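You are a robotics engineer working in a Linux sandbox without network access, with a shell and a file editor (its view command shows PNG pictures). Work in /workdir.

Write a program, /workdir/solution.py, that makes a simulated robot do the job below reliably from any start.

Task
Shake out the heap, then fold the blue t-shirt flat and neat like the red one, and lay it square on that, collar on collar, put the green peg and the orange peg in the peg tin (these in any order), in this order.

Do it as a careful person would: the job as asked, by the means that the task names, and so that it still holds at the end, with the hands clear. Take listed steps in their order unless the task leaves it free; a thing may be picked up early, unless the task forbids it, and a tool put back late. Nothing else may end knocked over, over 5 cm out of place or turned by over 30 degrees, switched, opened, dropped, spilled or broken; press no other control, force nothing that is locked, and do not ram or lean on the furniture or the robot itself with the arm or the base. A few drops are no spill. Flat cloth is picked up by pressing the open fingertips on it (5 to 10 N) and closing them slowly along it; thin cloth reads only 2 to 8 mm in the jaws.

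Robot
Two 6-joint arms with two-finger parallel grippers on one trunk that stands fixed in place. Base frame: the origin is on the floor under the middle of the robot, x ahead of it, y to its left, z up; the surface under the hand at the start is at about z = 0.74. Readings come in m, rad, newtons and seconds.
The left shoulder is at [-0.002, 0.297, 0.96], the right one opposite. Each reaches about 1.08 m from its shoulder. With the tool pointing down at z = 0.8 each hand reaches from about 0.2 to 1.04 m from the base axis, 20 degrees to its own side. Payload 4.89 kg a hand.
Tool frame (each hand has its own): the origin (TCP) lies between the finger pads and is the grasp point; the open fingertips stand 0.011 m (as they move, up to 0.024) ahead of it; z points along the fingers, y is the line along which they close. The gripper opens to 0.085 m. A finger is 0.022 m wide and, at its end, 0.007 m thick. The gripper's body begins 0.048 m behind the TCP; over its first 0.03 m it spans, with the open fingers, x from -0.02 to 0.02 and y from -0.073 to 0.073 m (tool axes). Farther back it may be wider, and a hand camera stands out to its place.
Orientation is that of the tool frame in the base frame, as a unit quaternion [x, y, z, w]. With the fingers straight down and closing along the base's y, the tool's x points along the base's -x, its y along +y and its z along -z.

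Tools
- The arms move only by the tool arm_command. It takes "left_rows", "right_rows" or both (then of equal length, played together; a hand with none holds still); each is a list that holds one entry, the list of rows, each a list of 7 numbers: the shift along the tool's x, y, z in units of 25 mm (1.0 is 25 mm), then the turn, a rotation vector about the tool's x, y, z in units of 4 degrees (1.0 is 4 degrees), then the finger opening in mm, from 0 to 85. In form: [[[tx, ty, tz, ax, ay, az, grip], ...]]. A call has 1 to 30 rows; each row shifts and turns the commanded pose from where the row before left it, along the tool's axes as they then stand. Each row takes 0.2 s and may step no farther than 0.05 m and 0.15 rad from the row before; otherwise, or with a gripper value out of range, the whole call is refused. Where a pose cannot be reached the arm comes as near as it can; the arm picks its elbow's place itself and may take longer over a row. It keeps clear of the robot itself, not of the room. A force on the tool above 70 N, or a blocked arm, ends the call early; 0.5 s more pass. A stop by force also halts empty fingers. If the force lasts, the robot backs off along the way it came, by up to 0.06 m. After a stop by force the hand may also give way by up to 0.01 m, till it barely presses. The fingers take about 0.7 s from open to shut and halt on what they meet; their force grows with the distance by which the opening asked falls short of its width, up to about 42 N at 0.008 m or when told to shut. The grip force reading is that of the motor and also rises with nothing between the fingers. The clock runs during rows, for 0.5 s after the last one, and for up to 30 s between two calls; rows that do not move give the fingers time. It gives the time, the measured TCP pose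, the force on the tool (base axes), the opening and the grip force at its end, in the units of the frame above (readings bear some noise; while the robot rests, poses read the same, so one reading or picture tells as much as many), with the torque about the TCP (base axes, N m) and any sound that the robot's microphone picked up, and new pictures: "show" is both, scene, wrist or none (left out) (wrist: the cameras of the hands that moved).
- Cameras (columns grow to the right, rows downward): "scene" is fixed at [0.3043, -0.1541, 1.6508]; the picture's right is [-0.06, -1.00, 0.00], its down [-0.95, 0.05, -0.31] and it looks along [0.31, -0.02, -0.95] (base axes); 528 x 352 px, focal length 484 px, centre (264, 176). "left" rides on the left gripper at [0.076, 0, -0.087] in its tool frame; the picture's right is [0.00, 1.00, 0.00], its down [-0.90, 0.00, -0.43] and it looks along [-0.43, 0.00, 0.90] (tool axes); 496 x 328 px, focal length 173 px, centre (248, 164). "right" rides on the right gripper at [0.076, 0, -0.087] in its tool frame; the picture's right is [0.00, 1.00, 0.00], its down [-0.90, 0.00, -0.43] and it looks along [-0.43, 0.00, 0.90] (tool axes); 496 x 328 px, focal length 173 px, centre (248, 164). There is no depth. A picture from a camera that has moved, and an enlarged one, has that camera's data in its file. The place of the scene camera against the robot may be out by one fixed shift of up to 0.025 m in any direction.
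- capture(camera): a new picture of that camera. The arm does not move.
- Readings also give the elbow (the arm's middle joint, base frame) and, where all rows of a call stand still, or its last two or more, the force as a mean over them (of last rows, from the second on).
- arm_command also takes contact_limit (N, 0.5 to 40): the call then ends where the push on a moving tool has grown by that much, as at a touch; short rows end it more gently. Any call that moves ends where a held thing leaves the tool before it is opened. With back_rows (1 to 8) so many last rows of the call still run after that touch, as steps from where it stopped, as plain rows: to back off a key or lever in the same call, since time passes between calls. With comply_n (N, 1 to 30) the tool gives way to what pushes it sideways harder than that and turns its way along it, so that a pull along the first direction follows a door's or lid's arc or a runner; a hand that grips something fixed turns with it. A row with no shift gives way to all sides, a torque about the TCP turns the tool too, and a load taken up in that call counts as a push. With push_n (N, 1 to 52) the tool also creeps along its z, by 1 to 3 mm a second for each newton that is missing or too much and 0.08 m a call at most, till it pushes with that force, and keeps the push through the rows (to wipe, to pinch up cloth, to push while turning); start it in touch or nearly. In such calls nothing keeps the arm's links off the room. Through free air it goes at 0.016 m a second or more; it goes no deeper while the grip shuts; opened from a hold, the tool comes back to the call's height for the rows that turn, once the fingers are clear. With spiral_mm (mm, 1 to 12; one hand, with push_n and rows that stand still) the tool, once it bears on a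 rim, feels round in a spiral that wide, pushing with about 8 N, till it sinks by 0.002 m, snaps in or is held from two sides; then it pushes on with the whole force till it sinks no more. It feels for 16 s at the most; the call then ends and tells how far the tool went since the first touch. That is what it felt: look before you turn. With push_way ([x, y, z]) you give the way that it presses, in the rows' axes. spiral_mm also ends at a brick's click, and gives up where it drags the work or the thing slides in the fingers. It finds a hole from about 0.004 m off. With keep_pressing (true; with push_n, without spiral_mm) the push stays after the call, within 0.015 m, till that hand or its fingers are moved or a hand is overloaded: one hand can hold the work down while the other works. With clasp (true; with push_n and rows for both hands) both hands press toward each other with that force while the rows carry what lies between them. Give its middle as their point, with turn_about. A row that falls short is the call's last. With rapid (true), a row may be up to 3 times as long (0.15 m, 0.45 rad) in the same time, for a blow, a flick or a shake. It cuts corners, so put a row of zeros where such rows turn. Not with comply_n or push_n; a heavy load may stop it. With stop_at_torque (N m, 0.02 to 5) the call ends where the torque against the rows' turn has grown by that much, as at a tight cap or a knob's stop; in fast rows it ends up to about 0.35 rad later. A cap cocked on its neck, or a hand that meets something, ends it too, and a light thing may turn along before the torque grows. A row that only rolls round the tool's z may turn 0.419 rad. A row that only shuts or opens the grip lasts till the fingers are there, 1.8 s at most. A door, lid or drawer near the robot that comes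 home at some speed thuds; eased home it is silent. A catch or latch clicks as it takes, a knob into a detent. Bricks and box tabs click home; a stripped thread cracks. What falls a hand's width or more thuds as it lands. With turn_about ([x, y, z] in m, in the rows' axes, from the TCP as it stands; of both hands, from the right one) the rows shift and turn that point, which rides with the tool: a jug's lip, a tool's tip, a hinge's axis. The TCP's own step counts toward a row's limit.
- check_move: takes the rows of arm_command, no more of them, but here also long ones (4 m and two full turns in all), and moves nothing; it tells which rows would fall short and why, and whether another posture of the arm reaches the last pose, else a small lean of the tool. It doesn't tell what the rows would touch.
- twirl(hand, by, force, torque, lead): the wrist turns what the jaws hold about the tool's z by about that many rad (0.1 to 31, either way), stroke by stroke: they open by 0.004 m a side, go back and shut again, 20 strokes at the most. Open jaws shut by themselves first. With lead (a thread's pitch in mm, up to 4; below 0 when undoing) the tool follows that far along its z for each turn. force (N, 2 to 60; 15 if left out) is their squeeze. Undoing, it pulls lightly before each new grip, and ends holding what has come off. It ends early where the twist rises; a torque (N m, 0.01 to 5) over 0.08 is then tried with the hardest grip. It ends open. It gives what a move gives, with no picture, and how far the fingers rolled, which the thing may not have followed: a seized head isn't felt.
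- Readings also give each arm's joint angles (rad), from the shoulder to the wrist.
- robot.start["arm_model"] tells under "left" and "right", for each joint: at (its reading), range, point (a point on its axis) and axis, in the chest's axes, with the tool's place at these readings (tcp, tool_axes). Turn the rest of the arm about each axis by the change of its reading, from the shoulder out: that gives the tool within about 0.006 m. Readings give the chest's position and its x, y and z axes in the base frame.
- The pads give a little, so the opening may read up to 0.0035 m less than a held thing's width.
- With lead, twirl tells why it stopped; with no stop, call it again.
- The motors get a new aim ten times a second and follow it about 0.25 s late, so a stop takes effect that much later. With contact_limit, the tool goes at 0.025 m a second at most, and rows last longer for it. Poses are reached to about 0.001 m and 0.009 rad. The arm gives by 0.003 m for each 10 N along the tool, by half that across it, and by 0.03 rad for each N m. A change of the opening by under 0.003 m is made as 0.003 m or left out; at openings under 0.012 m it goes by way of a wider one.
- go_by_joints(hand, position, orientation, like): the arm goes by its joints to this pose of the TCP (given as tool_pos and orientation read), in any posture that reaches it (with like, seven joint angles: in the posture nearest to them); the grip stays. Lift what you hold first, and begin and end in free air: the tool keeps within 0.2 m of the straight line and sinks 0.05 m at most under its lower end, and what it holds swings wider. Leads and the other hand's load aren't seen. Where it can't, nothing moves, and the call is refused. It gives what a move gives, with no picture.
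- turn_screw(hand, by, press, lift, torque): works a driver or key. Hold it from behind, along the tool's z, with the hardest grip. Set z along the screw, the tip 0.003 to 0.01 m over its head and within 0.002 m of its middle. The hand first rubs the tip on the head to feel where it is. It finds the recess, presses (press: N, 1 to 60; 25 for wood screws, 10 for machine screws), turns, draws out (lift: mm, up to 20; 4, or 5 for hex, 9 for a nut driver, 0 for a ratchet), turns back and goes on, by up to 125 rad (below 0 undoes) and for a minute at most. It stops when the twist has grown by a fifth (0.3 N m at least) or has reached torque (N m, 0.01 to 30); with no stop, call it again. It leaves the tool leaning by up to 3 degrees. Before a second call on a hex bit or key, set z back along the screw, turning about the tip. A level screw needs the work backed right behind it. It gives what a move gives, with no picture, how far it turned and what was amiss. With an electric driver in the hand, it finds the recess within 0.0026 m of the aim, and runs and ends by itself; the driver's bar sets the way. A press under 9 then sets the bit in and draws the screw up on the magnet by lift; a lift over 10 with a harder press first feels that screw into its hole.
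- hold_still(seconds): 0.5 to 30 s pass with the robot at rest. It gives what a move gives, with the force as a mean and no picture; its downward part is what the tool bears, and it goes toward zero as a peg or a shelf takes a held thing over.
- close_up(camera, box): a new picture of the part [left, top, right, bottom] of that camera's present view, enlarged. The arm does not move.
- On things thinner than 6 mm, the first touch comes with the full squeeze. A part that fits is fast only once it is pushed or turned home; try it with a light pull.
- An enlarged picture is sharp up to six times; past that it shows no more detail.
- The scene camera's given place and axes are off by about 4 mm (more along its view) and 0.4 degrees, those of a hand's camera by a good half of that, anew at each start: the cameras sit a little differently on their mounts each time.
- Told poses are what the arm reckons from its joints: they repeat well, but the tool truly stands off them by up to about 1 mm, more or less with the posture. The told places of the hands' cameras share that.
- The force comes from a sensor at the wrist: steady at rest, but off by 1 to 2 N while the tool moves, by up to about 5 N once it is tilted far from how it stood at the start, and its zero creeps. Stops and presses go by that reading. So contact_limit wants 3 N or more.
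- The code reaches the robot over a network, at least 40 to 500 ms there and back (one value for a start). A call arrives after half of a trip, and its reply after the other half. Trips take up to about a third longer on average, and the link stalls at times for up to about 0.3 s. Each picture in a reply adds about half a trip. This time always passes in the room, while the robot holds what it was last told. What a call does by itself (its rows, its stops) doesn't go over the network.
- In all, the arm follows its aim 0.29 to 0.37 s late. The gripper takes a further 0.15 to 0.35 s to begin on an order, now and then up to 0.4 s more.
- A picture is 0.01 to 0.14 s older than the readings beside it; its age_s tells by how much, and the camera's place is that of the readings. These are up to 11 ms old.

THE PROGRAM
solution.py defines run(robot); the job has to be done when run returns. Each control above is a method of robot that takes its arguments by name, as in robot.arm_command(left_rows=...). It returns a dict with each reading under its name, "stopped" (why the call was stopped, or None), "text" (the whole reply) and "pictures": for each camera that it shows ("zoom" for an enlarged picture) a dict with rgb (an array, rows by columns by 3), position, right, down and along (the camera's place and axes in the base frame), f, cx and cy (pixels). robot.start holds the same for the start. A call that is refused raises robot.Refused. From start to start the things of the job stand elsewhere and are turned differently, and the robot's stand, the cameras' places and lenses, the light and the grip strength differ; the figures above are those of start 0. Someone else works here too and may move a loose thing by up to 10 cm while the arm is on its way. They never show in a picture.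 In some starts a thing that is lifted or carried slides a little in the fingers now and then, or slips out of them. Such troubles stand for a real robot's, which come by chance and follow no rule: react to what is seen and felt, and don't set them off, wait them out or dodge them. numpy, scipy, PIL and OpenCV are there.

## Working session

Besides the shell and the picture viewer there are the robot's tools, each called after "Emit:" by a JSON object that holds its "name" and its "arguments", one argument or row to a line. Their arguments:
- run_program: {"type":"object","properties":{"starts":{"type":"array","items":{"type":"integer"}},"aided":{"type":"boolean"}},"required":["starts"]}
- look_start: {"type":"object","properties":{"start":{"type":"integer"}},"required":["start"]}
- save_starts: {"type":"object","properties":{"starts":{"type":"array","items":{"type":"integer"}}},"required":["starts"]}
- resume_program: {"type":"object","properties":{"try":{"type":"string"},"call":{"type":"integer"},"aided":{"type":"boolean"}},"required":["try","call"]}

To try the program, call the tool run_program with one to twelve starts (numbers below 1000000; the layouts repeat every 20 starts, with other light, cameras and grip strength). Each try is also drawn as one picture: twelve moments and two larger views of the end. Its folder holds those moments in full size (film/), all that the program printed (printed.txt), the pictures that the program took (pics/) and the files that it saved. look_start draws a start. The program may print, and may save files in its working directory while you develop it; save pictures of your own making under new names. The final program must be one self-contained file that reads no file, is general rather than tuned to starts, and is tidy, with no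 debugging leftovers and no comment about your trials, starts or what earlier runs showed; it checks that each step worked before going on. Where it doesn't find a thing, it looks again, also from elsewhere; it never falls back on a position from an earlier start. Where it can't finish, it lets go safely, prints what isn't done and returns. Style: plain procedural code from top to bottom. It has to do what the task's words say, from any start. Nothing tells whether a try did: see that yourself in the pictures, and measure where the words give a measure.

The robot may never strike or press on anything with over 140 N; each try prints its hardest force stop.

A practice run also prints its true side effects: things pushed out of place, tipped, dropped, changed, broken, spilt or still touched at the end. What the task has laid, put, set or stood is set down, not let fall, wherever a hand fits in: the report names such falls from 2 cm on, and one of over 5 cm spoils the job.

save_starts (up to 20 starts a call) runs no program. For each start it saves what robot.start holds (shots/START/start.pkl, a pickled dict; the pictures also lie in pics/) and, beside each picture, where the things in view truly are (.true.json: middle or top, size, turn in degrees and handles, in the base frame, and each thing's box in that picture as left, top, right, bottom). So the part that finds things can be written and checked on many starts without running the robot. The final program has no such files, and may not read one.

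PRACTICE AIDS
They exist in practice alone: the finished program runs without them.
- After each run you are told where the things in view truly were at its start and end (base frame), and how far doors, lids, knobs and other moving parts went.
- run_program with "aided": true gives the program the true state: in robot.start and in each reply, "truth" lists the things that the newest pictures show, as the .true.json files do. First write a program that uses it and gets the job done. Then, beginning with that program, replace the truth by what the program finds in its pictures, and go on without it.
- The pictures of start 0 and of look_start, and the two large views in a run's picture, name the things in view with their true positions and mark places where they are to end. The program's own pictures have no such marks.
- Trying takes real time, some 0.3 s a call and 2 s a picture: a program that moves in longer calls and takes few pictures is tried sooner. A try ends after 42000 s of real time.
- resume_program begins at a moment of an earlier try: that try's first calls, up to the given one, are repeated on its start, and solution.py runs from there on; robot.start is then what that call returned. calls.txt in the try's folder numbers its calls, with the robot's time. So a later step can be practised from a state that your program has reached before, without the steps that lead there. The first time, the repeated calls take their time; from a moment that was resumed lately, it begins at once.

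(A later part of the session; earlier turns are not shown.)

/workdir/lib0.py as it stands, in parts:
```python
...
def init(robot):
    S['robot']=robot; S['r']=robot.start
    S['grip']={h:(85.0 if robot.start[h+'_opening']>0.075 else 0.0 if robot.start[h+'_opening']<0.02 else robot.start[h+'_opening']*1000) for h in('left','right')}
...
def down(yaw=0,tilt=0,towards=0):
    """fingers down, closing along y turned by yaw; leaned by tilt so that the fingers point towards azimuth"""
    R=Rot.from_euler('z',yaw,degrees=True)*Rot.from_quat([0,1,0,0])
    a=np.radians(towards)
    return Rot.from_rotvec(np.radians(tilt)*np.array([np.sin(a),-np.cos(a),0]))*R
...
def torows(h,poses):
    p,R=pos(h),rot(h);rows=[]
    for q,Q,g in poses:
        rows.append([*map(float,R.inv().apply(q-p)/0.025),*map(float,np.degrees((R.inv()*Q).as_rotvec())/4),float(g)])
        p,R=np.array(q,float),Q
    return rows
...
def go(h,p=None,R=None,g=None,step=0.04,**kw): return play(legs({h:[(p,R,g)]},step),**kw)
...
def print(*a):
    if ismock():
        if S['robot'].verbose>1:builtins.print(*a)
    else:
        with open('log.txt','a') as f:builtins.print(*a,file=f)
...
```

View /workdir/runs/006_start210/film.png

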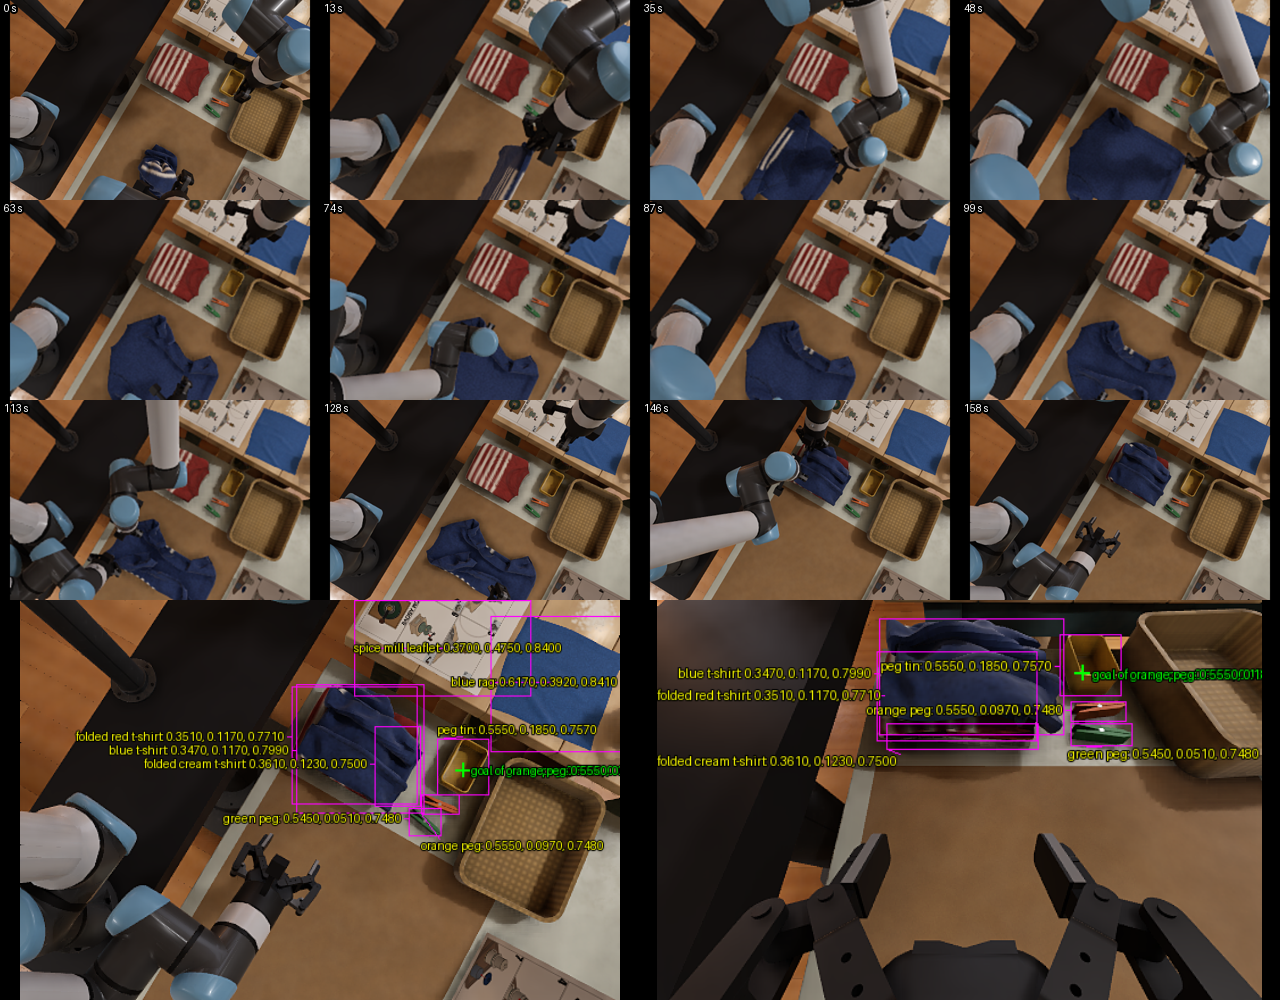

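View /workdir/runs/006_start90/film.png

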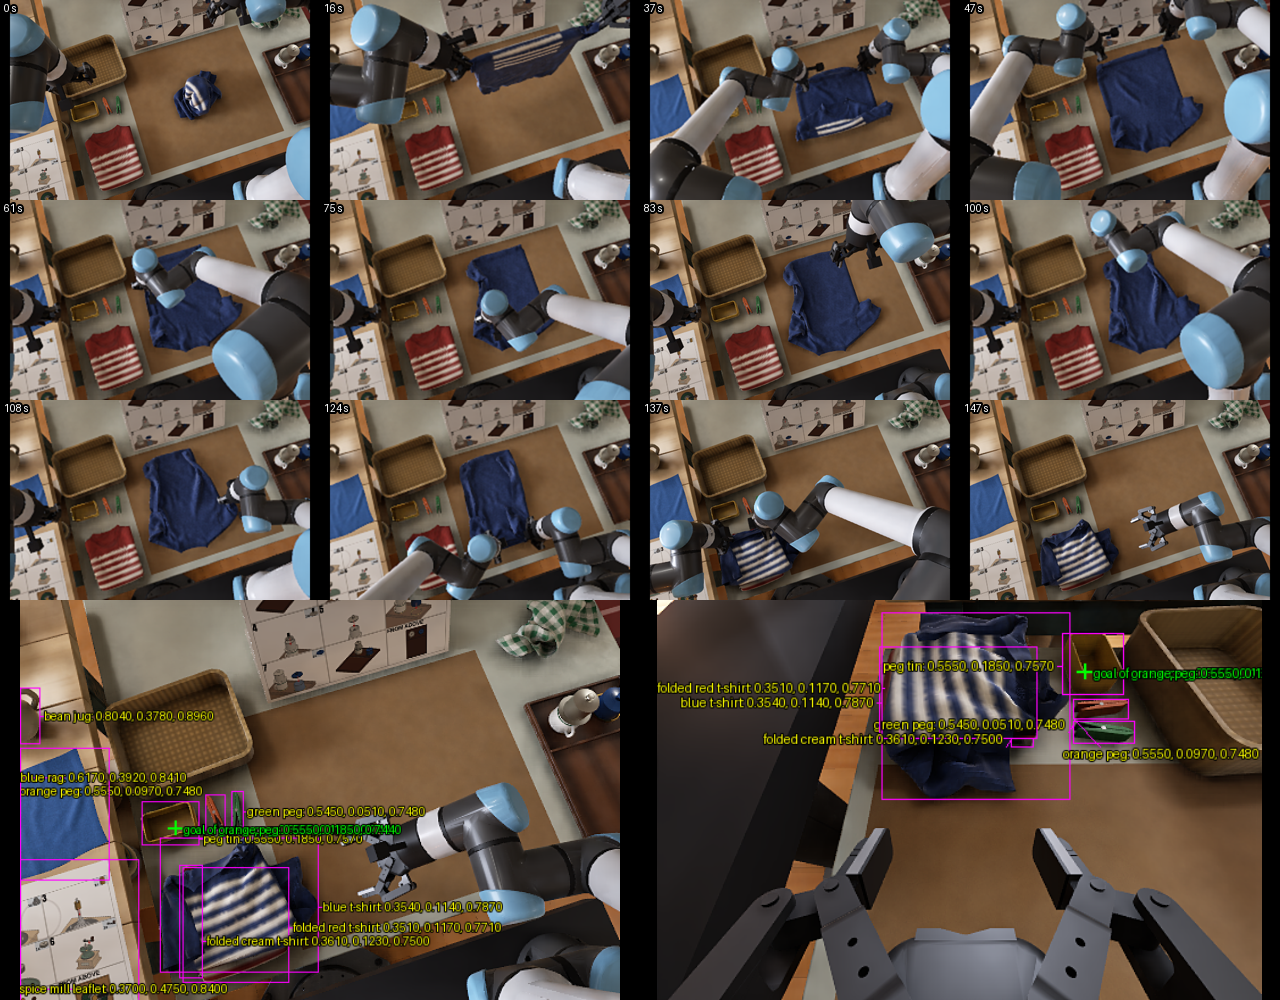

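View /workdir/runs/006_start10/film.png

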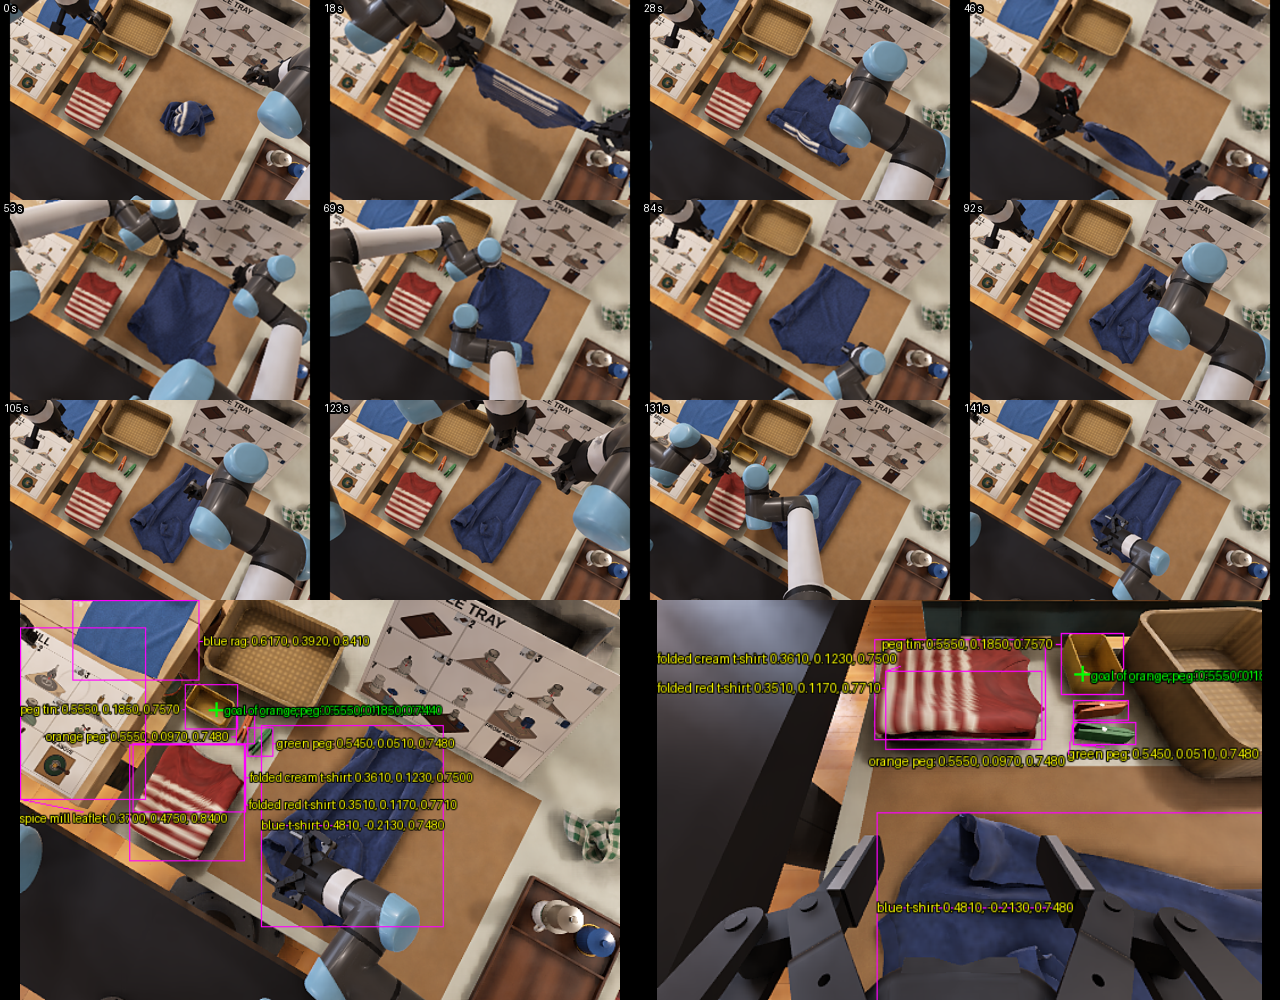

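```bash
cd /workdir; for k in 10 90; do echo == $k; cut -c1-200 runs/006_start$k/log.txt | sed 's/  */ /g' | tail -n +15; done
```

```text
== 10
 {'centre': [0.33, -0.235, 1.011], 'top_z': 1.235, 'own_corners': [[0.34, -0.095, 1.213], [0.331, -0.374, 1.218], [0.367, -0.423, 0.889], [0.294, -0.113, 0.892]], 'lies_open': 0.15, 'neck': [0.3
lay2 t=49.8 l:[ 0.671 -0.1 0.773] F[ 0.7 -0.6 -0.8] o=3.7 r:[ 0.67 -0.36 0.776] F[-0.1 0.4 0. ] o=3.2 [5882]
release t=52.8 l:[ 0.69 -0.1 0.853] F[ 0.2 -1. -0.5] o=30.4 r:[ 0.69 -0.359 0.855] F[0. 0. 0.] o=29.9 [5943]
 t=56.1 l:[0.482 0.225 1.051] F[-0.2 0.1 -0.7] o=30.4 r:[ 0.501 -0.276 1.081] F[ 0.3 0.4 -0.7] o=85.1 [5954]
 own [ 0.687 -0.086 0.691 -0.377 0.367 -0.462 0.354 -0.107] neck [0.28, -0.227, 0.743] 0.88 0.786
approach t=59.5 l:[ 0.658 -0.097 0.77 ] F[-0.7 0.8 -0.9] o=36.3 r:[ 0.389 -0.137 0.769] F[0.3 0.1 0.5] o=36.3 [5992]
pinch t=68.7 l:[ 0.659 -0.098 0.767] F[-0.8 -0.2 5.8] o=5.3 r:[ 0.39 -0.138 0.768] F[-0.6 -0.6 6.1] o=2.3 [6467]
arc t=71.4 l:[ 0.656 -0.183 0.775] F[-0.3 1. 0.8] o=3.2 r:[ 0.384 -0.145 0.777] F[ 1.6 -0.2 0.3] o=2.1 [6621]
release t=74.4 l:[ 0.676 -0.214 0.844] F[-0.3 -0.1 -1.8] o=29.9 r:[ 0.383 -0.175 0.846] F[1.1 0.1 0.6] o=29.9 [6726]
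 t=77.3 l:[0.482 0.225 1.05 ] F[ 0.3 0.3 -0.4] o=29.9 r:[ 0.502 -0.275 1.08 ] F[-0.1 0.5 -0.3] o=85.1 [6737]
approach t=80.2 l:[0.482 0.225 1.051] F[-0.1 0.4 -0.5] o=29.9 r:[ 0.401 -0.433 0.769] F[ 0.4 0.3 -0.2] o=36.3 [6758]
pinch t=84.3 l:[0.482 0.225 1.051] F[ 0.1 0.8 -1.3] o=29.9 r:[ 0.401 -0.433 0.766] F[-0.6 0.9 8.2] o=2.3 [6865]
arc t=87.0 l:[0.482 0.225 1.051] F[-0.5 0.9 -1. ] o=29.9 r:[ 0.404 -0.196 0.774] F[-0.5 0. -1.4] o=2.3 [6936]
release t=89.9 l:[0.482 0.225 1.051] F[-0.7 0.5 -1.1] o=29.9 r:[ 0.405 -0.167 0.845] F[-0.7 -0.4 -1.6] o=30.4 [7004]
 t=91.8 l:[0.481 0.225 1.05 ] F[ 0. -0.1 -1.3] o=29.9 r:[ 0.5 -0.275 1.081] F[ 0.2 0.8 -0.3] o=85.1 [7014]
 own [ 0.697 -0.179 0.651 -0.376 0.384 -0.193 0.363 -0.114] neck [0.28, -0.222, 0.742] 0.6 0.78
approach t=94.6 l:[0.481 0.225 1.05 ] F[ 0.6 -0.5 -0.8] o=29.9 r:[ 0.625 -0.363 0.768] F[0.1 0.7 1.3] o=36.8 [7036]
pinch t=97.9 l:[0.481 0.225 1.05 ] F[ 0.6 -0.7 -0.6] o=29.9 r:[ 0.625 -0.363 0.768] F[-1. 0.4 7. ] o=1.6 [7141]
arc t=100.0 l:[0.481 0.225 1.05 ] F[ 0.6 -0.9 -1.5] o=29.9 r:[ 0.67 -0.27 0.775] F[-0.6 0. -1. ] o=0.0 [7201]
release t=102.7 l:[0.481 0.225 1.05 ] F[ 0.8 -0.9 -1.2] o=29.9 r:[ 0.669 -0.241 0.844] F[-0.7 0.2 -1.6] o=29.9 [7247]
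 t=104.8 l:[0.481 0.225 1.05 ] F[-0.6 -0.3 -1. ] o=29.9 r:[ 0.501 -0.276 1.08 ] F[-0.3 0.5 -0.4] o=85.1 [7256]
 own [ 0.703 -0.177 0.705 -0.274 0.399 -0.2 0.365 -0.116] neck [0.283, -0.225, 0.742] 0.59 0.78
approach t=108.7 l:[ 0.309 -0.153 0.781] F[ 0.8 -1.2 0.1] o=36.1 r:[ 0.307 -0.297 0.812] F[0.8 0.2 0.7] o=36.3 [7272]
pinch t=114.1 l:[ 0.31 -0.157 0.767] F[ 2.6 -0.9 6.5] o=3.2 r:[ 0.317 -0.295 0.79 ] F[0.5 0.3 0.5] o=0.0 [7396]
MISSED
approach t=115.4 l:[ 0.308 -0.152 0.806] F[ 0.9 -0.6 -0.5] o=36.1 r:[ 0.298 -0.295 0.818] F[0.8 0.1 0.3] o=36.1 [7429]
pinch t=119.6 l:[ 0.307 -0.157 0.781] F[ 0.3 -0.4 -0.8] o=0.0 r:[ 0.312 -0.291 0.792] F[0.7 0.3 0.5] o=0.0 [7454]
MISSED
 t=123.1 l:[ 0.584 -0.156 1.244] F[ 0.8 -1.1 -0.2] o=0.0 r:[ 0.578 -0.294 1.232] F[0.5 0.5 0.3] o=0.0 [7481]
 {'centre': [0.481, -0.213, 0.748], 'top_z': 0.78, 'own_corners': [[0.703, -0.177, 0.761], [0.705, -0.274, 0.758], [0.4, -0.199, 0.771], [0.364, -0.121, 0.761]], 'lies_open': 0.58, 'neck': [0.28
 t=126.1 l:[0.437 0.184 1.235] F[ 1.3 -1. -0.9] o=0.0 r:[0.44 0.049 1.236] F[1. 0.2 0. ] o=0.0 [7496]
 {'centre': [0.481, -0.213, 0.748], 'top_z': 0.78, 'own_corners': [[0.703, -0.177, 0.761], [0.705, -0.274, 0.758], [0.4, -0.199, 0.771], [0.364, -0.121, 0.761]], 'lies_open': 0.58, 'neck': [0.28
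 t=131.1 l:[0.442 0.187 0.824] F[ 0.5 -1.1 -1.3] o=0.0 r:[0.444 0.049 0.824] F[0.7 0.4 0.5] o=0.0 [7518]
release t=134.1 l:[0.462 0.187 0.894] F[ 0.1 -0.5 -0.5] o=29.9 r:[0.463 0.049 0.893] F[ 0.2 -0.3 -0.1] o=29.9 [7528]
 t=137.4 l:[0.451 0.418 1.05 ] F[-0.6 -0.6 -0.4] o=29.9 r:[0.391 0.117 0.97 ] F[ 0.2 0.2 -0.2] o=85.1 [7540]
 {'centre': [0.481, -0.213, 0.748], 'top_z': 0.78, 'own_corners': [[0.703, -0.177, 0.761], [0.705, -0.274, 0.758], [0.4, -0.199, 0.771], [0.364, -0.121, 0.761]], 'lies_open': 0.58, 'neck': [0.28
 t=140.8 l:[0.451 0.417 1.05 ] F[-0.7 -0.4 -0.8] o=29.9 r:[ 0.35 -0.133 0.86 ] F[1.7 0.8 1.8] o=85.1 [7550]
== 90
lay2 t=44.4 l:[ 0.671 -0.101 0.775] F[-1. -0.3 -0.2] o=5.8 r:[ 0.671 -0.357 0.775] F[-0.2 0.4 0.7] o=2.9 [5587]
release t=47.4 l:[ 0.691 -0.101 0.855] F[-0.2 -0.1 -0.5] o=30.4 r:[ 0.691 -0.357 0.856] F[-0.3 0.3 -0.1] o=30.1 [5667]
 t=50.8 l:[0.482 0.226 1.05 ] F[ 0.1 -0.1 0.1] o=30.4 r:[ 0.499 -0.276 1.08 ] F[ 0.5 -0.5 0. ] o=85.1 [5680]
 own [ 0.688 -0.082 0.692 -0.368 0.382 -0.418 0.367 -0.093] neck [0.283, -0.2, 0.742] 0.87 0.778
approach t=54.1 l:[0.482 0.226 1.05 ] F[-0.1 -0.1 0.1] o=30.4 r:[ 0.573 -0.086 0.769] F[ 0.2 -0.1 1.1] o=36.5 [5701]
pinch a t=60.6 l:[0.482 0.226 1.05 ] F[-0.1 0. -0.2] o=30.4 r:[ 0.573 -0.086 0.766] F[ 1.2 -0.8 7.6] o=3.2 [5869]
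arc t=62.9 l:[0.482 0.226 1.05 ] F[-0.2 0.1 0.1] o=30.4 r:[ 0.566 -0.18 0.775] F[1.4 1.2 0.9] o=3.2 [5931]
release t=65.9 l:[0.482 0.226 1.05 ] F[-0.1 -0.2 -0.1] o=30.4 r:[ 0.566 -0.21 0.845] F[1.1 0.7 0.4] o=30.1 [6028]
 t=67.9 l:[0.481 0.225 1.049] F[0.1 0. 0.3] o=30.4 r:[ 0.502 -0.275 1.079] F[ 0.4 -0.5 -0.3] o=84.8 [6035]
 own [ 0.647 -0.102 0.697 -0.363 0.385 -0.416 0.39 -0.097] neck [0.29, -0.19, 0.742] 0.78 0.778
approach t=71.0 l:[0.48 0.225 1.049] F[-0.1 -0.2 0.4] o=30.4 r:[ 0.422 -0.131 0.769] F[ 0.2 -0.5 0.8] o=35.8 [6065]
pinch a t=75.4 l:[0.48 0.225 1.05 ] F[-0.1 -0.1 0.5] o=30.4 r:[ 0.422 -0.131 0.768] F[-1.2 -0.7 8.2] o=3.5 [6280]
arc t=78.2 l:[0.48 0.225 1.049] F[ 0.1 -0.3 0.5] o=30.4 r:[ 0.394 -0.108 0.776] F[-1.3 -1.4 0.8] o=3.5 [6419]
release t=81.0 l:[0.48 0.225 1.049] F[ 0.1 -0.3 0.1] o=30.4 r:[ 0.394 -0.138 0.846] F[-1. -1.1 0.9] o=30.4 [6538]
 t=83.2 l:[0.481 0.225 1.05 ] F[ 0.1 -0.2 0. ] o=30.4 r:[ 0.502 -0.275 1.08 ] F[ 0.4 0.4 -0.2] o=85.1 [6546]
approach t=86.3 l:[0.481 0.225 1.05 ] F[-0.3 -0.4 0.1] o=30.4 r:[ 0.647 -0.354 0.768] F[0.1 0.2 0.7] o=35.8 [6570]
pinch a t=88.7 l:[0.481 0.225 1.05 ] F[ 0. -0.3 0.4] o=30.4 r:[ 0.648 -0.354 0.766] F[1. 0.9 6.5] o=0.0 [6655]
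MISSED
approach t=90.5 l:[0.481 0.225 1.05 ] F[ 0.2 -0.3 0.2] o=30.4 r:[ 0.647 -0.353 0.766] F[ 0.6 -0.7 0.8] o=35.8 [6706]
pinch t=94.5 l:[0.481 0.225 1.05 ] F[ 0.2 -0.2 0.3] o=30.4 r:[ 0.648 -0.353 0.766] F[0.8 1.3 7.1] o=3.2 [6818]
arc t=96.7 l:[0.481 0.225 1.05 ] F[0.1 0.1 0.5] o=30.4 r:[ 0.653 -0.26 0.774] F[-0.8 -0.5 1.7] o=3.2 [6881]
release t=99.7 l:[0.481 0.225 1.05 ] F[-0.3 -0.3 0.2] o=30.4 r:[ 0.653 -0.23 0.844] F[-0.7 -1.2 -0.8] o=30.4 [6942]
 t=101.7 l:[0.481 0.225 1.05 ] F[0.1 0. 0.2] o=30.4 r:[ 0.502 -0.274 1.081] F[ 1.4 0.3 -1. ] o=84.8 [6950]
 own [ 0.676 -0.112 0.687 -0.284 0.385 -0.407 0.38 -0.084] neck [0.284, -0.179, 0.742] 0.75 0.778
approach t=104.8 l:[0.481 0.225 1.05 ] F[-0.2 0.1 0.3] o=30.4 r:[ 0.42 -0.379 0.769] F[-0.3 -0.4 0.3] o=35.8 [6970]
pinch a t=108.3 l:[0.481 0.225 1.05 ] F[0.4 0.2 0.6] o=30.4 r:[ 0.42 -0.378 0.767] F[ 0. -0.1 1.9] o=4.5 [7067]
arc t=111.1 l:[0.481 0.225 1.05 ] F[-0.2 -0.3 0.8] o=30.4 r:[ 0.431 -0.196 0.773] F[-0.6 -1.2 1. ] o=4.5 [7151]
release t=113.9 l:[0.481 0.225 1.05 ] F[-0.3 -0.2 0.6] o=30.4 r:[ 0.431 -0.165 0.843] F[-0.4 -1. -0.4] o=30.4 [7204]
 t=115.9 l:[0.481 0.225 1.05 ] F[0.1 0.1 0.3] o=30.4 r:[ 0.5 -0.275 1.08 ] F[ 0.2 0. -0.7] o=85.1 [7211]
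 own [ 0.676 -0.112 0.672 -0.249 0.397 -0.233 0.38 -0.085] neck [0.287, -0.184, 0.742] 0.63 0.784
approach t=120.2 l:[ 0.312 -0.113 0.771] F[-0.5 -0.3 0.4] o=36.5 r:[ 0.313 -0.253 0.771] F[ 0.4 -0.4 0.7] o=36.5 [7231]
pinch a t=123.6 l:[ 0.314 -0.115 0.767] F[0.8 0.9 7. ] o=2.9 r:[ 0.313 -0.252 0.769] F[1.7 1.9 7.3] o=3.5 [7317]
 t=127.2 l:[ 0.587 -0.12 1.207] F[-0.3 -0.3 -0.7] o=2.9 r:[ 0.589 -0.249 1.207] F[-0.2 0.4 -0.3] o=3.5 [7421]
 {'centre': [0.601, -0.183, 1.017], 'top_z': 1.197, 'own_corners': [[0.621, -0.091, 0.789], [0.616, -0.244, 0.806], [0.643, -0.218, 1.105], [0.546, -0.105, 1.047]], 'lies_open': 0.11, 'neck': [0
 t=130.9 l:[0.405 0.184 1.202] F[ 0. -0.6 -0.2] o=2.9 r:[0.405 0.051 1.201] F[ 1. -0.8 -0.1] o=3.5 [7520]
 {'centre': [0.414, 0.12, 1.01], 'top_z': 1.19, 'own_corners': [[0.431, 0.215, 0.783], [0.415, 0.061, 0.799], [0.463, 0.081, 1.098], [0.366, 0.197, 1.042]], 'lies_open': 0.1, 'neck': [0.389, 0.1
 t=136.8 l:[0.439 0.184 0.824] F[ 0.2 -0.5 0.1] o=2.9 r:[0.442 0.051 0.824] F[0.6 0.3 1.3] o=3.5 [7700]
release t=140.1 l:[0.459 0.184 0.894] F[ 0. 0.2 -0.7] o=29.4 r:[0.461 0.051 0.894] F[0.4 0. 0.1] o=30.4 [7805]
 t=143.4 l:[0.451 0.416 1.051] F[-0.1 -0.2 0. ] o=29.4 r:[0.391 0.117 0.97 ] F[ 0.8 0.3 -0.3] o=84.8 [7830]
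 {'centre': [0.354, 0.114, 0.787], 'top_z': 0.831, 'own_corners': [[0.428, 0.231, 0.775], [0.416, -0.035, 0.742], [0.404, 0.104, 0.794], [0.303, 0.187, 0.804]], 'lies_open': 0.34, 'neck': [0.423
 t=147.3 l:[0.452 0.416 1.05 ] F[ 0.1 -0.3 -0.5] o=29.4 r:[ 0.35 -0.133 0.859] F[2.3 0.9 1.1] o=84.8 [7841]
```

View /workdir/runs/006_start70/film.png

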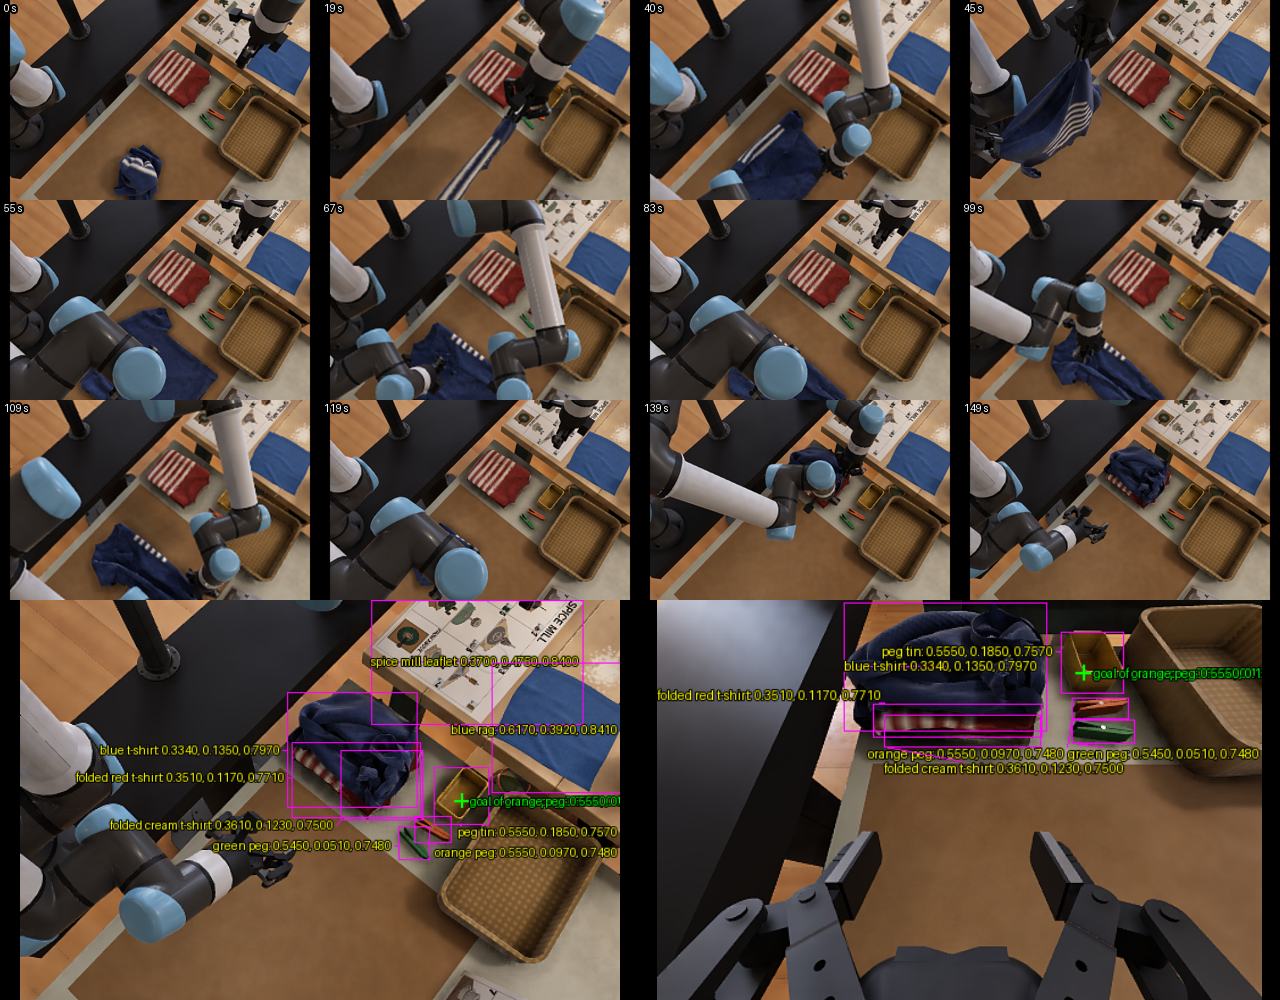

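View /workdir/runs/006_start23/film.png

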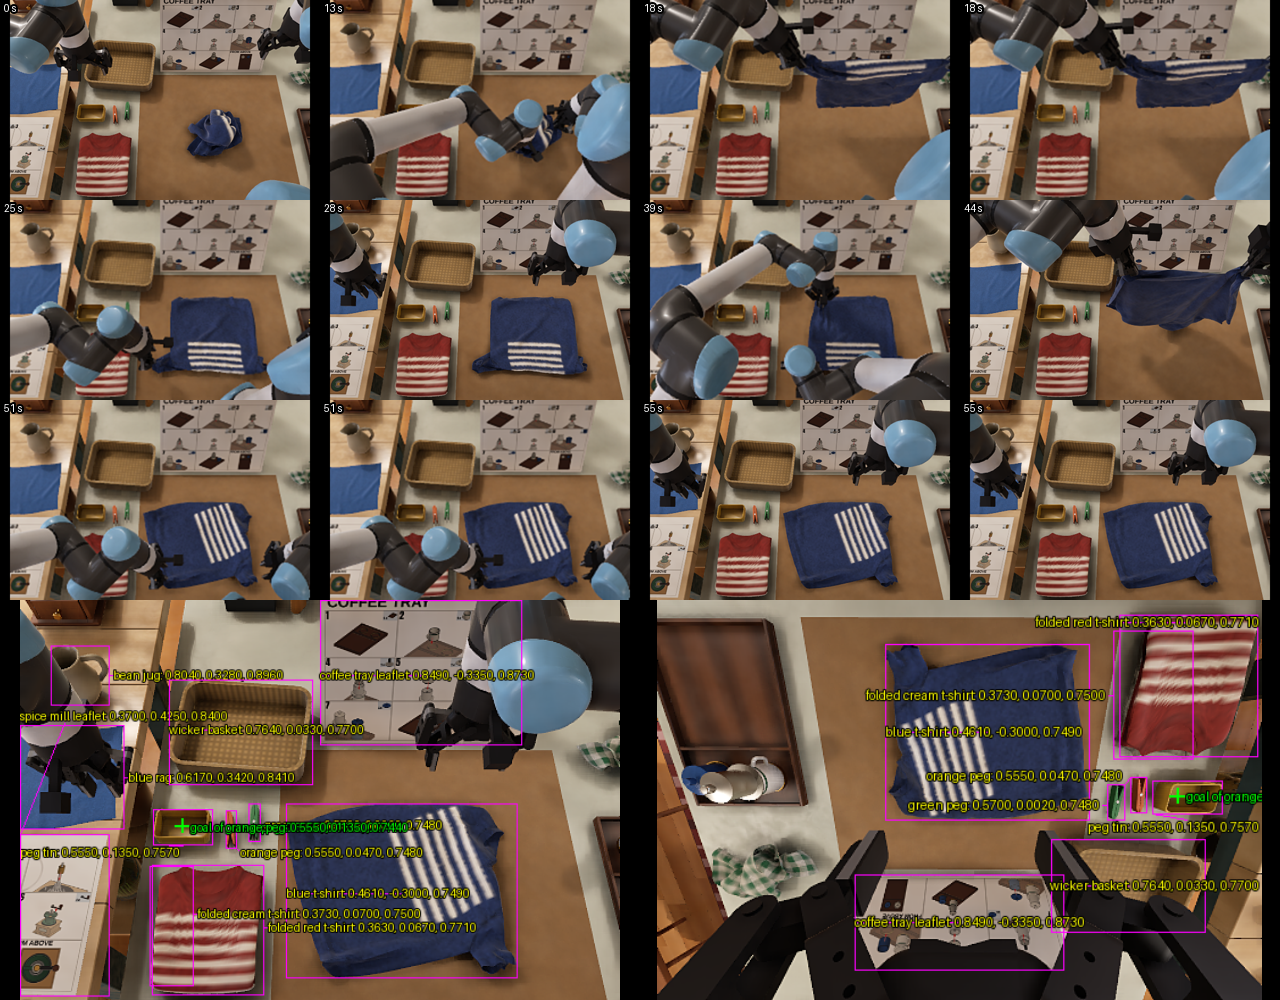

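```bash
cd /workdir; ls runs/003_start1 runs/003_start1/pics 2>/dev/null | head -20; ls shots/0 shots/0/pics; python3 - <<'E'
import json,numpy as np,pickle
for k in range(20):
    T=json.load(open(f'shots/{k}/pics/000_scene.true.json'))['things']
    D={}
    for c in ('scene','left','right'):
        for o in json.load(open(f'shots/{k}/pics/000_{c}.true.json'))['things']:
            if 'centre' in o or o['name'] not in D: D[o['name']]=o
    t=np.array(D['peg tin']['centre']);r=D['folded red t-shirt'];b=D['blue t-shirt']
    sg=np.sign(b['own_corners'][2][1]-b['centre'][1])
    print(k,'shift',np.round(t[:2]-[0.655,0.035],3),'red',r['centre'][:2],r.get('turn') or r.get('yaw_deg') or {a:b for a,b in r.items() if 'deg' in a or 'yaw' in a},'sg',sg,'heap',b['centre'][:2],'G',D['green peg']['centre'][:2],'O',D['orange peg']['centre'][:2])
print(D['green peg'],D['peg tin'],D['folded red t-shirt'],D['blue t-shirt'],sep='\n')
E
```

```text
runs/003_start1:
calls.txt
film.png
printed.txt
solution.py
shots/0:
pics
start.pkl

shots/0/pics:
000_left.json
000_left.png
000_left.true.json
000_right.json
000_right.png
000_right.true.json
000_scene.json
000_scene.png
000_scene.true.json
0 shift [0. 0.] red [0.456, -0.006] {'yaw': -89.0} sg 1.0 heap [0.577, -0.431] G [0.656, -0.099] O [0.691, -0.059]
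1 shift [-0.1  0.1] red [0.35, 0.056] {'yaw': -91.0} sg -1.0 heap [0.483, -0.319] G [0.579, -0.01] O [0.564, 0.035]
2 shift [-0.05  0.  ] red [0.413, -0.013] {'yaw': -90.0} sg 1.0 heap [0.527, -0.431] G [0.605, -0.105] O [0.605, -0.053]
3 shift [-0.1  0.1] red [0.363, 0.067] {'yaw': -89.0} sg 1.0 heap [0.477, -0.331] G [0.57, 0.001] O [0.555, 0.047]
4 shift [0.   0.05] red [0.461, 0.009] {'yaw': -89.0} sg 1.0 heap [0.577, -0.381] G [0.664, -0.085] O [0.656, -0.034]
5 shift [-0.05  0.05] red [0.406, 0.001] {'yaw': -94.0} sg 1.0 heap [0.527, -0.381] G [0.625, -0.066] O [0.62, 0.003]
6 shift [-0.05  0.1 ] red [0.409, 0.037] {'yaw': -82.0} sg -1.0 heap [0.533, -0.319] G [0.64, -0.022] O [0.647, 0.046]
7 shift [-0.05  0.05] red [0.412, 0.018] {'yaw': -93.0} sg -1.0 heap [0.533, -0.369] G [0.612, -0.057] O [0.612, -0.004]
8 shift [-0.05  0.  ] red [0.42, -0.02] {'yaw': -89.0} sg 1.0 heap [0.527, -0.431] G [0.611, -0.108] O [0.61, -0.048]
9 shift [-0.05  0.  ] red [0.414, -0.053] {'yaw': -85.0} sg -1.0 heap [0.533, -0.419] G [0.656, -0.098] O [0.617, -0.054]
10 shift [-0.1   0.15] red [0.351, 0.117] {'yaw': -87.0} sg -1.0 heap [0.483, -0.269] G [0.545, 0.051] O [0.555, 0.097]
11 shift [-0.1  0.1] red [0.358, 0.083] {'yaw': -87.0} sg 1.0 heap [0.477, -0.331] G [0.562, -0.013] O [0.566, 0.045]
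12 shift [0.   0.05] red [0.457, 0.037] {'yaw': -86.0} sg -1.0 heap [0.583, -0.369] G [0.65, -0.067] O [0.655, -0.013]
13 shift [-0.085 -0.002] red [0.355, -0.054] {'yaw': -92.0} sg -1.0 heap [0.483, -0.419] G [0.555, -0.133] O [0.554, -0.055]
14 shift [-0.05  0.  ] red [0.414, -0.01] {'yaw': -89.0} sg -1.0 heap [0.533, -0.419] G [0.605, -0.105] O [0.608, -0.057]
15 shift [-0.1   0.05] red [0.359, -0.035] {'yaw': -83.0} sg -1.0 heap [0.483, -0.369] G [0.565, -0.077] O [0.559, 0.004]
16 shift [-0.1   0.05] red [0.356, -0.001] {'yaw': -84.0} sg -1.0 heap [0.483, -0.369] G [0.56, -0.072] O [0.558, -0.001]
17 shift [ 0.   -0.05] red [0.462, -0.071] {'yaw': -95.0} sg 1.0 heap [0.577, -0.481] G [0.663, -0.177] O [0.686, -0.116]
18 shift [0.   0.05] red [0.455, 0.02] {'yaw': -88.0} sg -1.0 heap [0.583, -0.369] G [0.641, -0.065] O [0.677, -0.001]
19 shift [-0.05  0.  ] red [0.398, -0.041] {'yaw': -89.0} sg 1.0 heap [0.527, -0.431] G [0.601, -0.125] O [0.59, -0.063]
{'name': 'green peg', 'centre': [0.601, -0.125, 0.748], 'size': [0.072, 0.016, 0.016], 'yaw': -21.0, 'tilt': 0, 'foot_top_z': [0.74, 0.756], 'box': [378, 103, 405, 132]}
{'name': 'peg tin', 'centre': [0.605, 0.035, 0.757], 'size': [0.1, 0.06, 0.035], 'yaw': -90.0, 'tilt': 0, 'foot_top_z': [0.74, 0.775], 'box': [427, 107, 489, 134]}
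{'name': 'folded red t-shirt', 'centre': [0.398, -0.041, 0.771], 'size': [0.189, 0.229, 0.021], 'yaw': -89.0, 'tilt': 0, 'foot_top_z': [0.761, 0.782], 'box': [411, 0, 496, 78]}
{'name': 'blue t-shirt', 'centre': [0.527, -0.431, 0.773], 'corners': [[0.444, -0.347, 0.75], [0.511, -0.527, 0.748], [0.616, -0.485, 0.755], [0.549, -0.33, 0.742]], 'top_z': 0.85, 'own_corners': [[0.599, -0.424, 0.741], [0.54, -0.436, 0.741], [0.474, -0.335, 0.741], [0.571, -0.512, 0.741]], 'lies_open': 0.19, 'neck': [0.454, -0.427, 0.742], 'box': [231, 37, 323, 125]}
```

```bash
cd /workdir; cat > x1.py <<'E'
def run(robot):
    init(robot)
    go('right',(0.5,-0.42,1.0),down(0));go('left',(0.5,0.2,1.05),down(0))
    for yaw in (0,90,-90,45,-45):
      for tilt,tow in ((0,0),(15,90),(15,180),(30,180),(15,0),(45,0),(30,90)):
        for y in (-0.54,-0.42,-0.30):
            R=down(yaw,tilt,tow)
            P=[(np.array([0.56,y,0.9]),R,36),(np.array([0.56,y,0.768]),R,36)]+[(np.array([x,y,0.768]),R,36) for x in np.arange(0.54,0.2,-0.0125)]
            r=robot.check_move(right_rows=[torows('right',P[:30])])
            print(yaw,tilt,tow,y,{k:v for k,v in r.items() if k not in('pictures','truth')})
E
cat lib0.py x1.py > solution.py
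```

```text
(no output)
```

Emit:
{"name": "run_program", "arguments": {
  "starts": [0],
  "aided": true
}}

```text
start 0: the program ran to its end; ended at 22 s after 107 calls; force stops 0; side effects: none; picture: runs/007_start0/film.png
truly, at the start (base frame, m): blue t-shirt middle [0.577, -0.431, 0.773], its own corners (two of the hem, then the upper outer ends) [[0.649, -0.424, 0.741], [0.59, -0.436, 0.741], [0.524, -0.335, 0.741], [0.621, -0.512, 0.741]], the middle of its top edge [0.504, -0.427, 0.742], 19% lying open; green peg middle [0.656, -0.099, 0.748], turned -2.0 degrees; peg tin top [0.655, 0.035, 0.744], turned -90.0 degrees; orange peg middle [0.691, -0.059, 0.748], turned 5.0 degrees; folded red t-shirt middle [0.456, -0.006, 0.771], turned -89.0 degrees; peg tin middle [0.655, 0.035, 0.757], turned -90.0 degrees; folded cream t-shirt middle [0.466, -0.002, 0.75], turned -91.0 degrees; blue rag middle [0.717, 0.242, 0.841], its own corners [[0.83, 0.153, 0.841], [0.808, 0.349, 0.841], [0.611, 0.328, 0.841], [0.633, 0.132, 0.841]], 100% lying open; spice mill leaflet middle [0.47, 0.325, 0.84], turned -90.0 degrees; wicker basket middle [0.86, -0.04, 0.77], turned -90.0 degrees; bean jug middle [0.904, 0.228, 0.896], turned -70.0 degrees; filter lid middle [0.62, -0.813, 0.855], turned -90.0 degrees
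truly, at the end (base frame, m): blue t-shirt middle [0.577, -0.431, 0.773], its own corners (two of the hem, then the upper outer ends) [[0.649, -0.424, 0.741], [0.59, -0.436, 0.741], [0.524, -0.335, 0.741], [0.621, -0.512, 0.741]], the middle of its top edge [0.504, -0.427, 0.742], 19% lying open; green peg middle [0.656, -0.099, 0.748], turned -2.0 degrees; peg tin top [0.655, 0.035, 0.744], turned -90.0 degrees; orange peg middle [0.691, -0.059, 0.748], turned 5.0 degrees; spice mill leaflet middle [0.47, 0.325, 0.84], turned -90.0 degrees; blue rag middle [0.717, 0.242, 0.841], its own corners [[0.83, 0.153, 0.841], [0.808, 0.349, 0.841], [0.611, 0.328, 0.841], [0.633, 0.132, 0.841]], 100% lying open; folded red t-shirt middle [0.456, -0.006, 0.771], turned -89.0 degrees; folded cream t-shirt middle [0.466, -0.002, 0.75], turned -91.0 degrees; peg tin middle [0.655, 0.035, 0.757], turned -90.0 degrees; bean jug middle [0.904, 0.228, 0.896], turned -70.0 degrees; filter lid middle [0.62, -0.813, 0.855], turned -90.0 degrees
```

```bash
cd /workdir; sed -n '3,8p' runs/007_start0/log.txt | cut -c1-900; wc runs/007_start0/log.txt
```

```text
0 0 0 -0.54 {'stopped': None, 'text': "right hand would fall short: row 22, 23, 24, 25, 26, 27, 28, 29, 30 (row 22: the arm would meet the robot's body; short by 0.005 m and 0.0 rad; another posture of the arm reaches the last pose)", 'right hand would fall short': "row 22, 23, 24, 25, 26, 27, 28, 29, 30 (row 22: the arm would meet the robot's body; short by 0.005 m and 0.0 rad; another posture of the arm reaches the last pose)"}
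0 0 0 -0.42 {'stopped': None, 'text': "right hand would fall short: row 20, 21, 22, 23, 24, 25, 26, 27, 28, 29, 30 (row 20: the arm would meet the robot's body; short by 0.007 m and 0.0 rad; no clear posture reaches the last pose from here)", 'right hand would fall short': "row 20, 21, 22, 23, 24, 25, 26, 27, 28, 29, 30 (row 20: the arm would meet the robot's body; short by 0.007 m and 0.0 rad; no clear posture reaches the last pose from here)"}
0 0 0 -0.3 {'stopped': None, 'text': "right hand would fall short: row 22, 23, 24, 25, 26, 27, 28, 29, 30 (row 22: the arm would meet the robot's body; short by 0.003 m and 0.0 rad; another posture of the arm reaches the last pose)", 'right hand would fall short': "row 22, 23, 24, 25, 26, 27, 28, 29, 30 (row 22: the arm would meet the robot's body; short by 0.003 m and 0.0 rad; another posture of the arm reaches the last pose)"}
0 15 90 -0.54 {'stopped': None, 'text': "right hand would fall short: row 26, 27, 28, 29, 30 (row 26: the arm would meet the robot's body; short by 0.009 m and 0.0 rad; another posture of the arm reaches the last pose)", 'right hand would fall short': "row 26, 27, 28, 29, 30 (row 26: the arm would meet the robot's body; short by 0.009 m and 0.0 rad; another posture of the arm reaches the last pose)"}
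0 15 90 -0.42 {'stopped': None, 'text': "right hand would fall short: row 21, 22, 23, 24, 25, 26, 27, 28, 29, 30 (row 21: the arm would meet the robot's body; short by 0.012 m and 0.0 rad; no clear posture reaches the last pose from here; it does with the tool turned by [-0.367, 0.367, 0.087] rad about the base axes)", 'right hand would fall short': "row 21, 22, 23, 24, 25, 26, 27, 28, 29, 30 (row 21: the arm would meet the robot's body; short by 0.012 m and 0.0 rad; no clear posture reaches the last pose from here; it does with the tool turned by [-0.367, 0.367, 0.087] rad about the base axes)"}
0 15 90 -0.3 {'stopped': None, 'text': "right hand would fall short: row 21, 22, 23, 24, 25, 26, 27, 28, 29, 30 (row 21: the arm would meet the robot's body; short by 0.014 m and 0.0 rad; no clear posture reaches the last pose from here; it does with the tool turned by [-0.262, 0.0, 0.0] rad about the base axes)", 'right hand would fall short': "row 21, 22, 23, 24, 25, 26, 27, 28, 29, 30 (row 21: the arm would meet the robot's body; short by 0.014 m and 0.0 rad; no clear posture reaches the last pose from here; it does with the tool turned by [-0.262, 0.0, 0.0] rad about the base axes)"}
  107  9792 48929 runs/007_start0/log.txt
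```

```bash
cd /workdir; python3 - <<'E'
import re,collections
T=collections.OrderedDict()
for l in open('runs/007_start0/log.txt').readlines()[2:]:
    a=l.split()[:4];m=re.search(r"short: row (\d+).*?\(row \d+: ([^;]*); short by ([\d.]+)",l)
    T.setdefault(tuple(a[:3]),[]).append('  none  ' if not m else f"{0.54-0.0125*(int(m[1])-3)+float(m[3]):.3f}{'' if 'body' in m[2] else '*'+m[2][:25]}")
for k,v in T.items():print(k,v)
E
python3 -c "
import pickle;s=pickle.load(open('/workdir/shots/0/start.pkl','rb'));import numpy as np;np.set_printoptions(precision=3,suppress=True)
for k,v in s['arm_model']['right'].items():print(k,np.array(v))"
```

```text
('0', '0', '0') ['0.307', '0.335', '0.305']
('0', '15', '90') ['0.262', '0.327', '0.329']
('0', '15', '180') ['0.245', '0.269', '0.239']
('0', '30', '180') ['  none  ', '  none  ', '  none  ']
('0', '15', '0') ['0.378', '0.406', '0.378']
('0', '45', '0') ['0.483', '0.501', '0.471']
('0', '30', '90') ['  none  ', '0.299', '0.337']
('90', '0', '0') ['0.307', '0.335', '0.305']
('90', '15', '90') ['0.262', '0.327', '0.329']
('90', '15', '180') ['0.245', '0.269', '0.239']
('90', '30', '180') ['0.214', '0.212', '0.212']
('90', '15', '0') ['0.378', '0.406', '0.378']
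('90', '45', '0') ['0.483', '0.501', '0.471']
('90', '30', '90') ['0.235', '0.299', '0.337']
('-90', '0', '0') ['0.307', '0.335', '0.305']
('-90', '15', '90') ['0.262', '0.327', '0.329']
('-90', '15', '180') ['0.245', '0.269', '0.239']
('-90', '30', '180') ['0.214', '0.212', '0.212']
('-90', '15', '0') ['0.378', '0.406', '0.378']
('-90', '45', '0') ['0.483', '0.501', '0.471']
('-90', '30', '90') ['0.235', '0.299', '0.337']
('45', '0', '0') ['0.307', '0.334', '0.305']
('45', '15', '90') ['0.261', '0.326', '0.327']
('45', '15', '180') ['0.243', '0.268', '0.237']
('45', '30', '180') ['0.207', '0.207', '0.206']
('45', '15', '0') ['0.377', '0.406', '0.377']
('45', '45', '0') ['0.483', '0.501', '0.471']
('45', '30', '90') ['0.208', '0.298', '0.336']
('-45', '0', '0') ['0.307', '0.334', '0.305']
('-45', '15', '90') ['0.261', '0.326', '0.327']
('-45', '15', '180') ['0.243', '0.268', '0.237']
('-45', '30', '180') ['  none  ', '0.207', '0.207']
('-45', '15', '0') ['0.377', '0.406', '0.377']
('-45', '45', '0') ['0.483', '0.501', '0.471']
('-45', '30', '90') ['  none  ', '0.298', '0.336']
at [-0.297 -0.047  0.     1.802  1.753  1.571 -0.3  ]
range [[-2.967  2.967]
 [-1.658  1.955]
 [ 0.     0.   ]
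 [ 0.035  2.862]
 [-1.152  4.765]
 [-2.967  2.967]
 [-3.054  3.054]]
point [[ 0.06  -0.42   0.   ]
 [ 0.1   -0.288  0.   ]
 [ 0.1   -0.288  0.   ]
 [ 0.043 -0.407  0.424]
 [ 0.411 -0.52   0.353]
 [ 0.449 -0.399  0.353]
 [ 0.544 -0.428  0.253]]
axis [[ 0.     0.     1.   ]
 [ 0.293  0.956  0.   ]
 [ 0.     0.     0.   ]
 [ 0.293  0.956  0.   ]
 [-0.293 -0.956  0.   ]
 [-0.956  0.293  0.002]
 [-0.002  0.    -1.   ]]
slides [False False False False False False False]
tcp [ 0.544 -0.428  0.111]
tool_axes [[-1.    -0.003  0.002]
 [-0.003  1.     0.   ]
 [-0.002  0.    -1.   ]]
```

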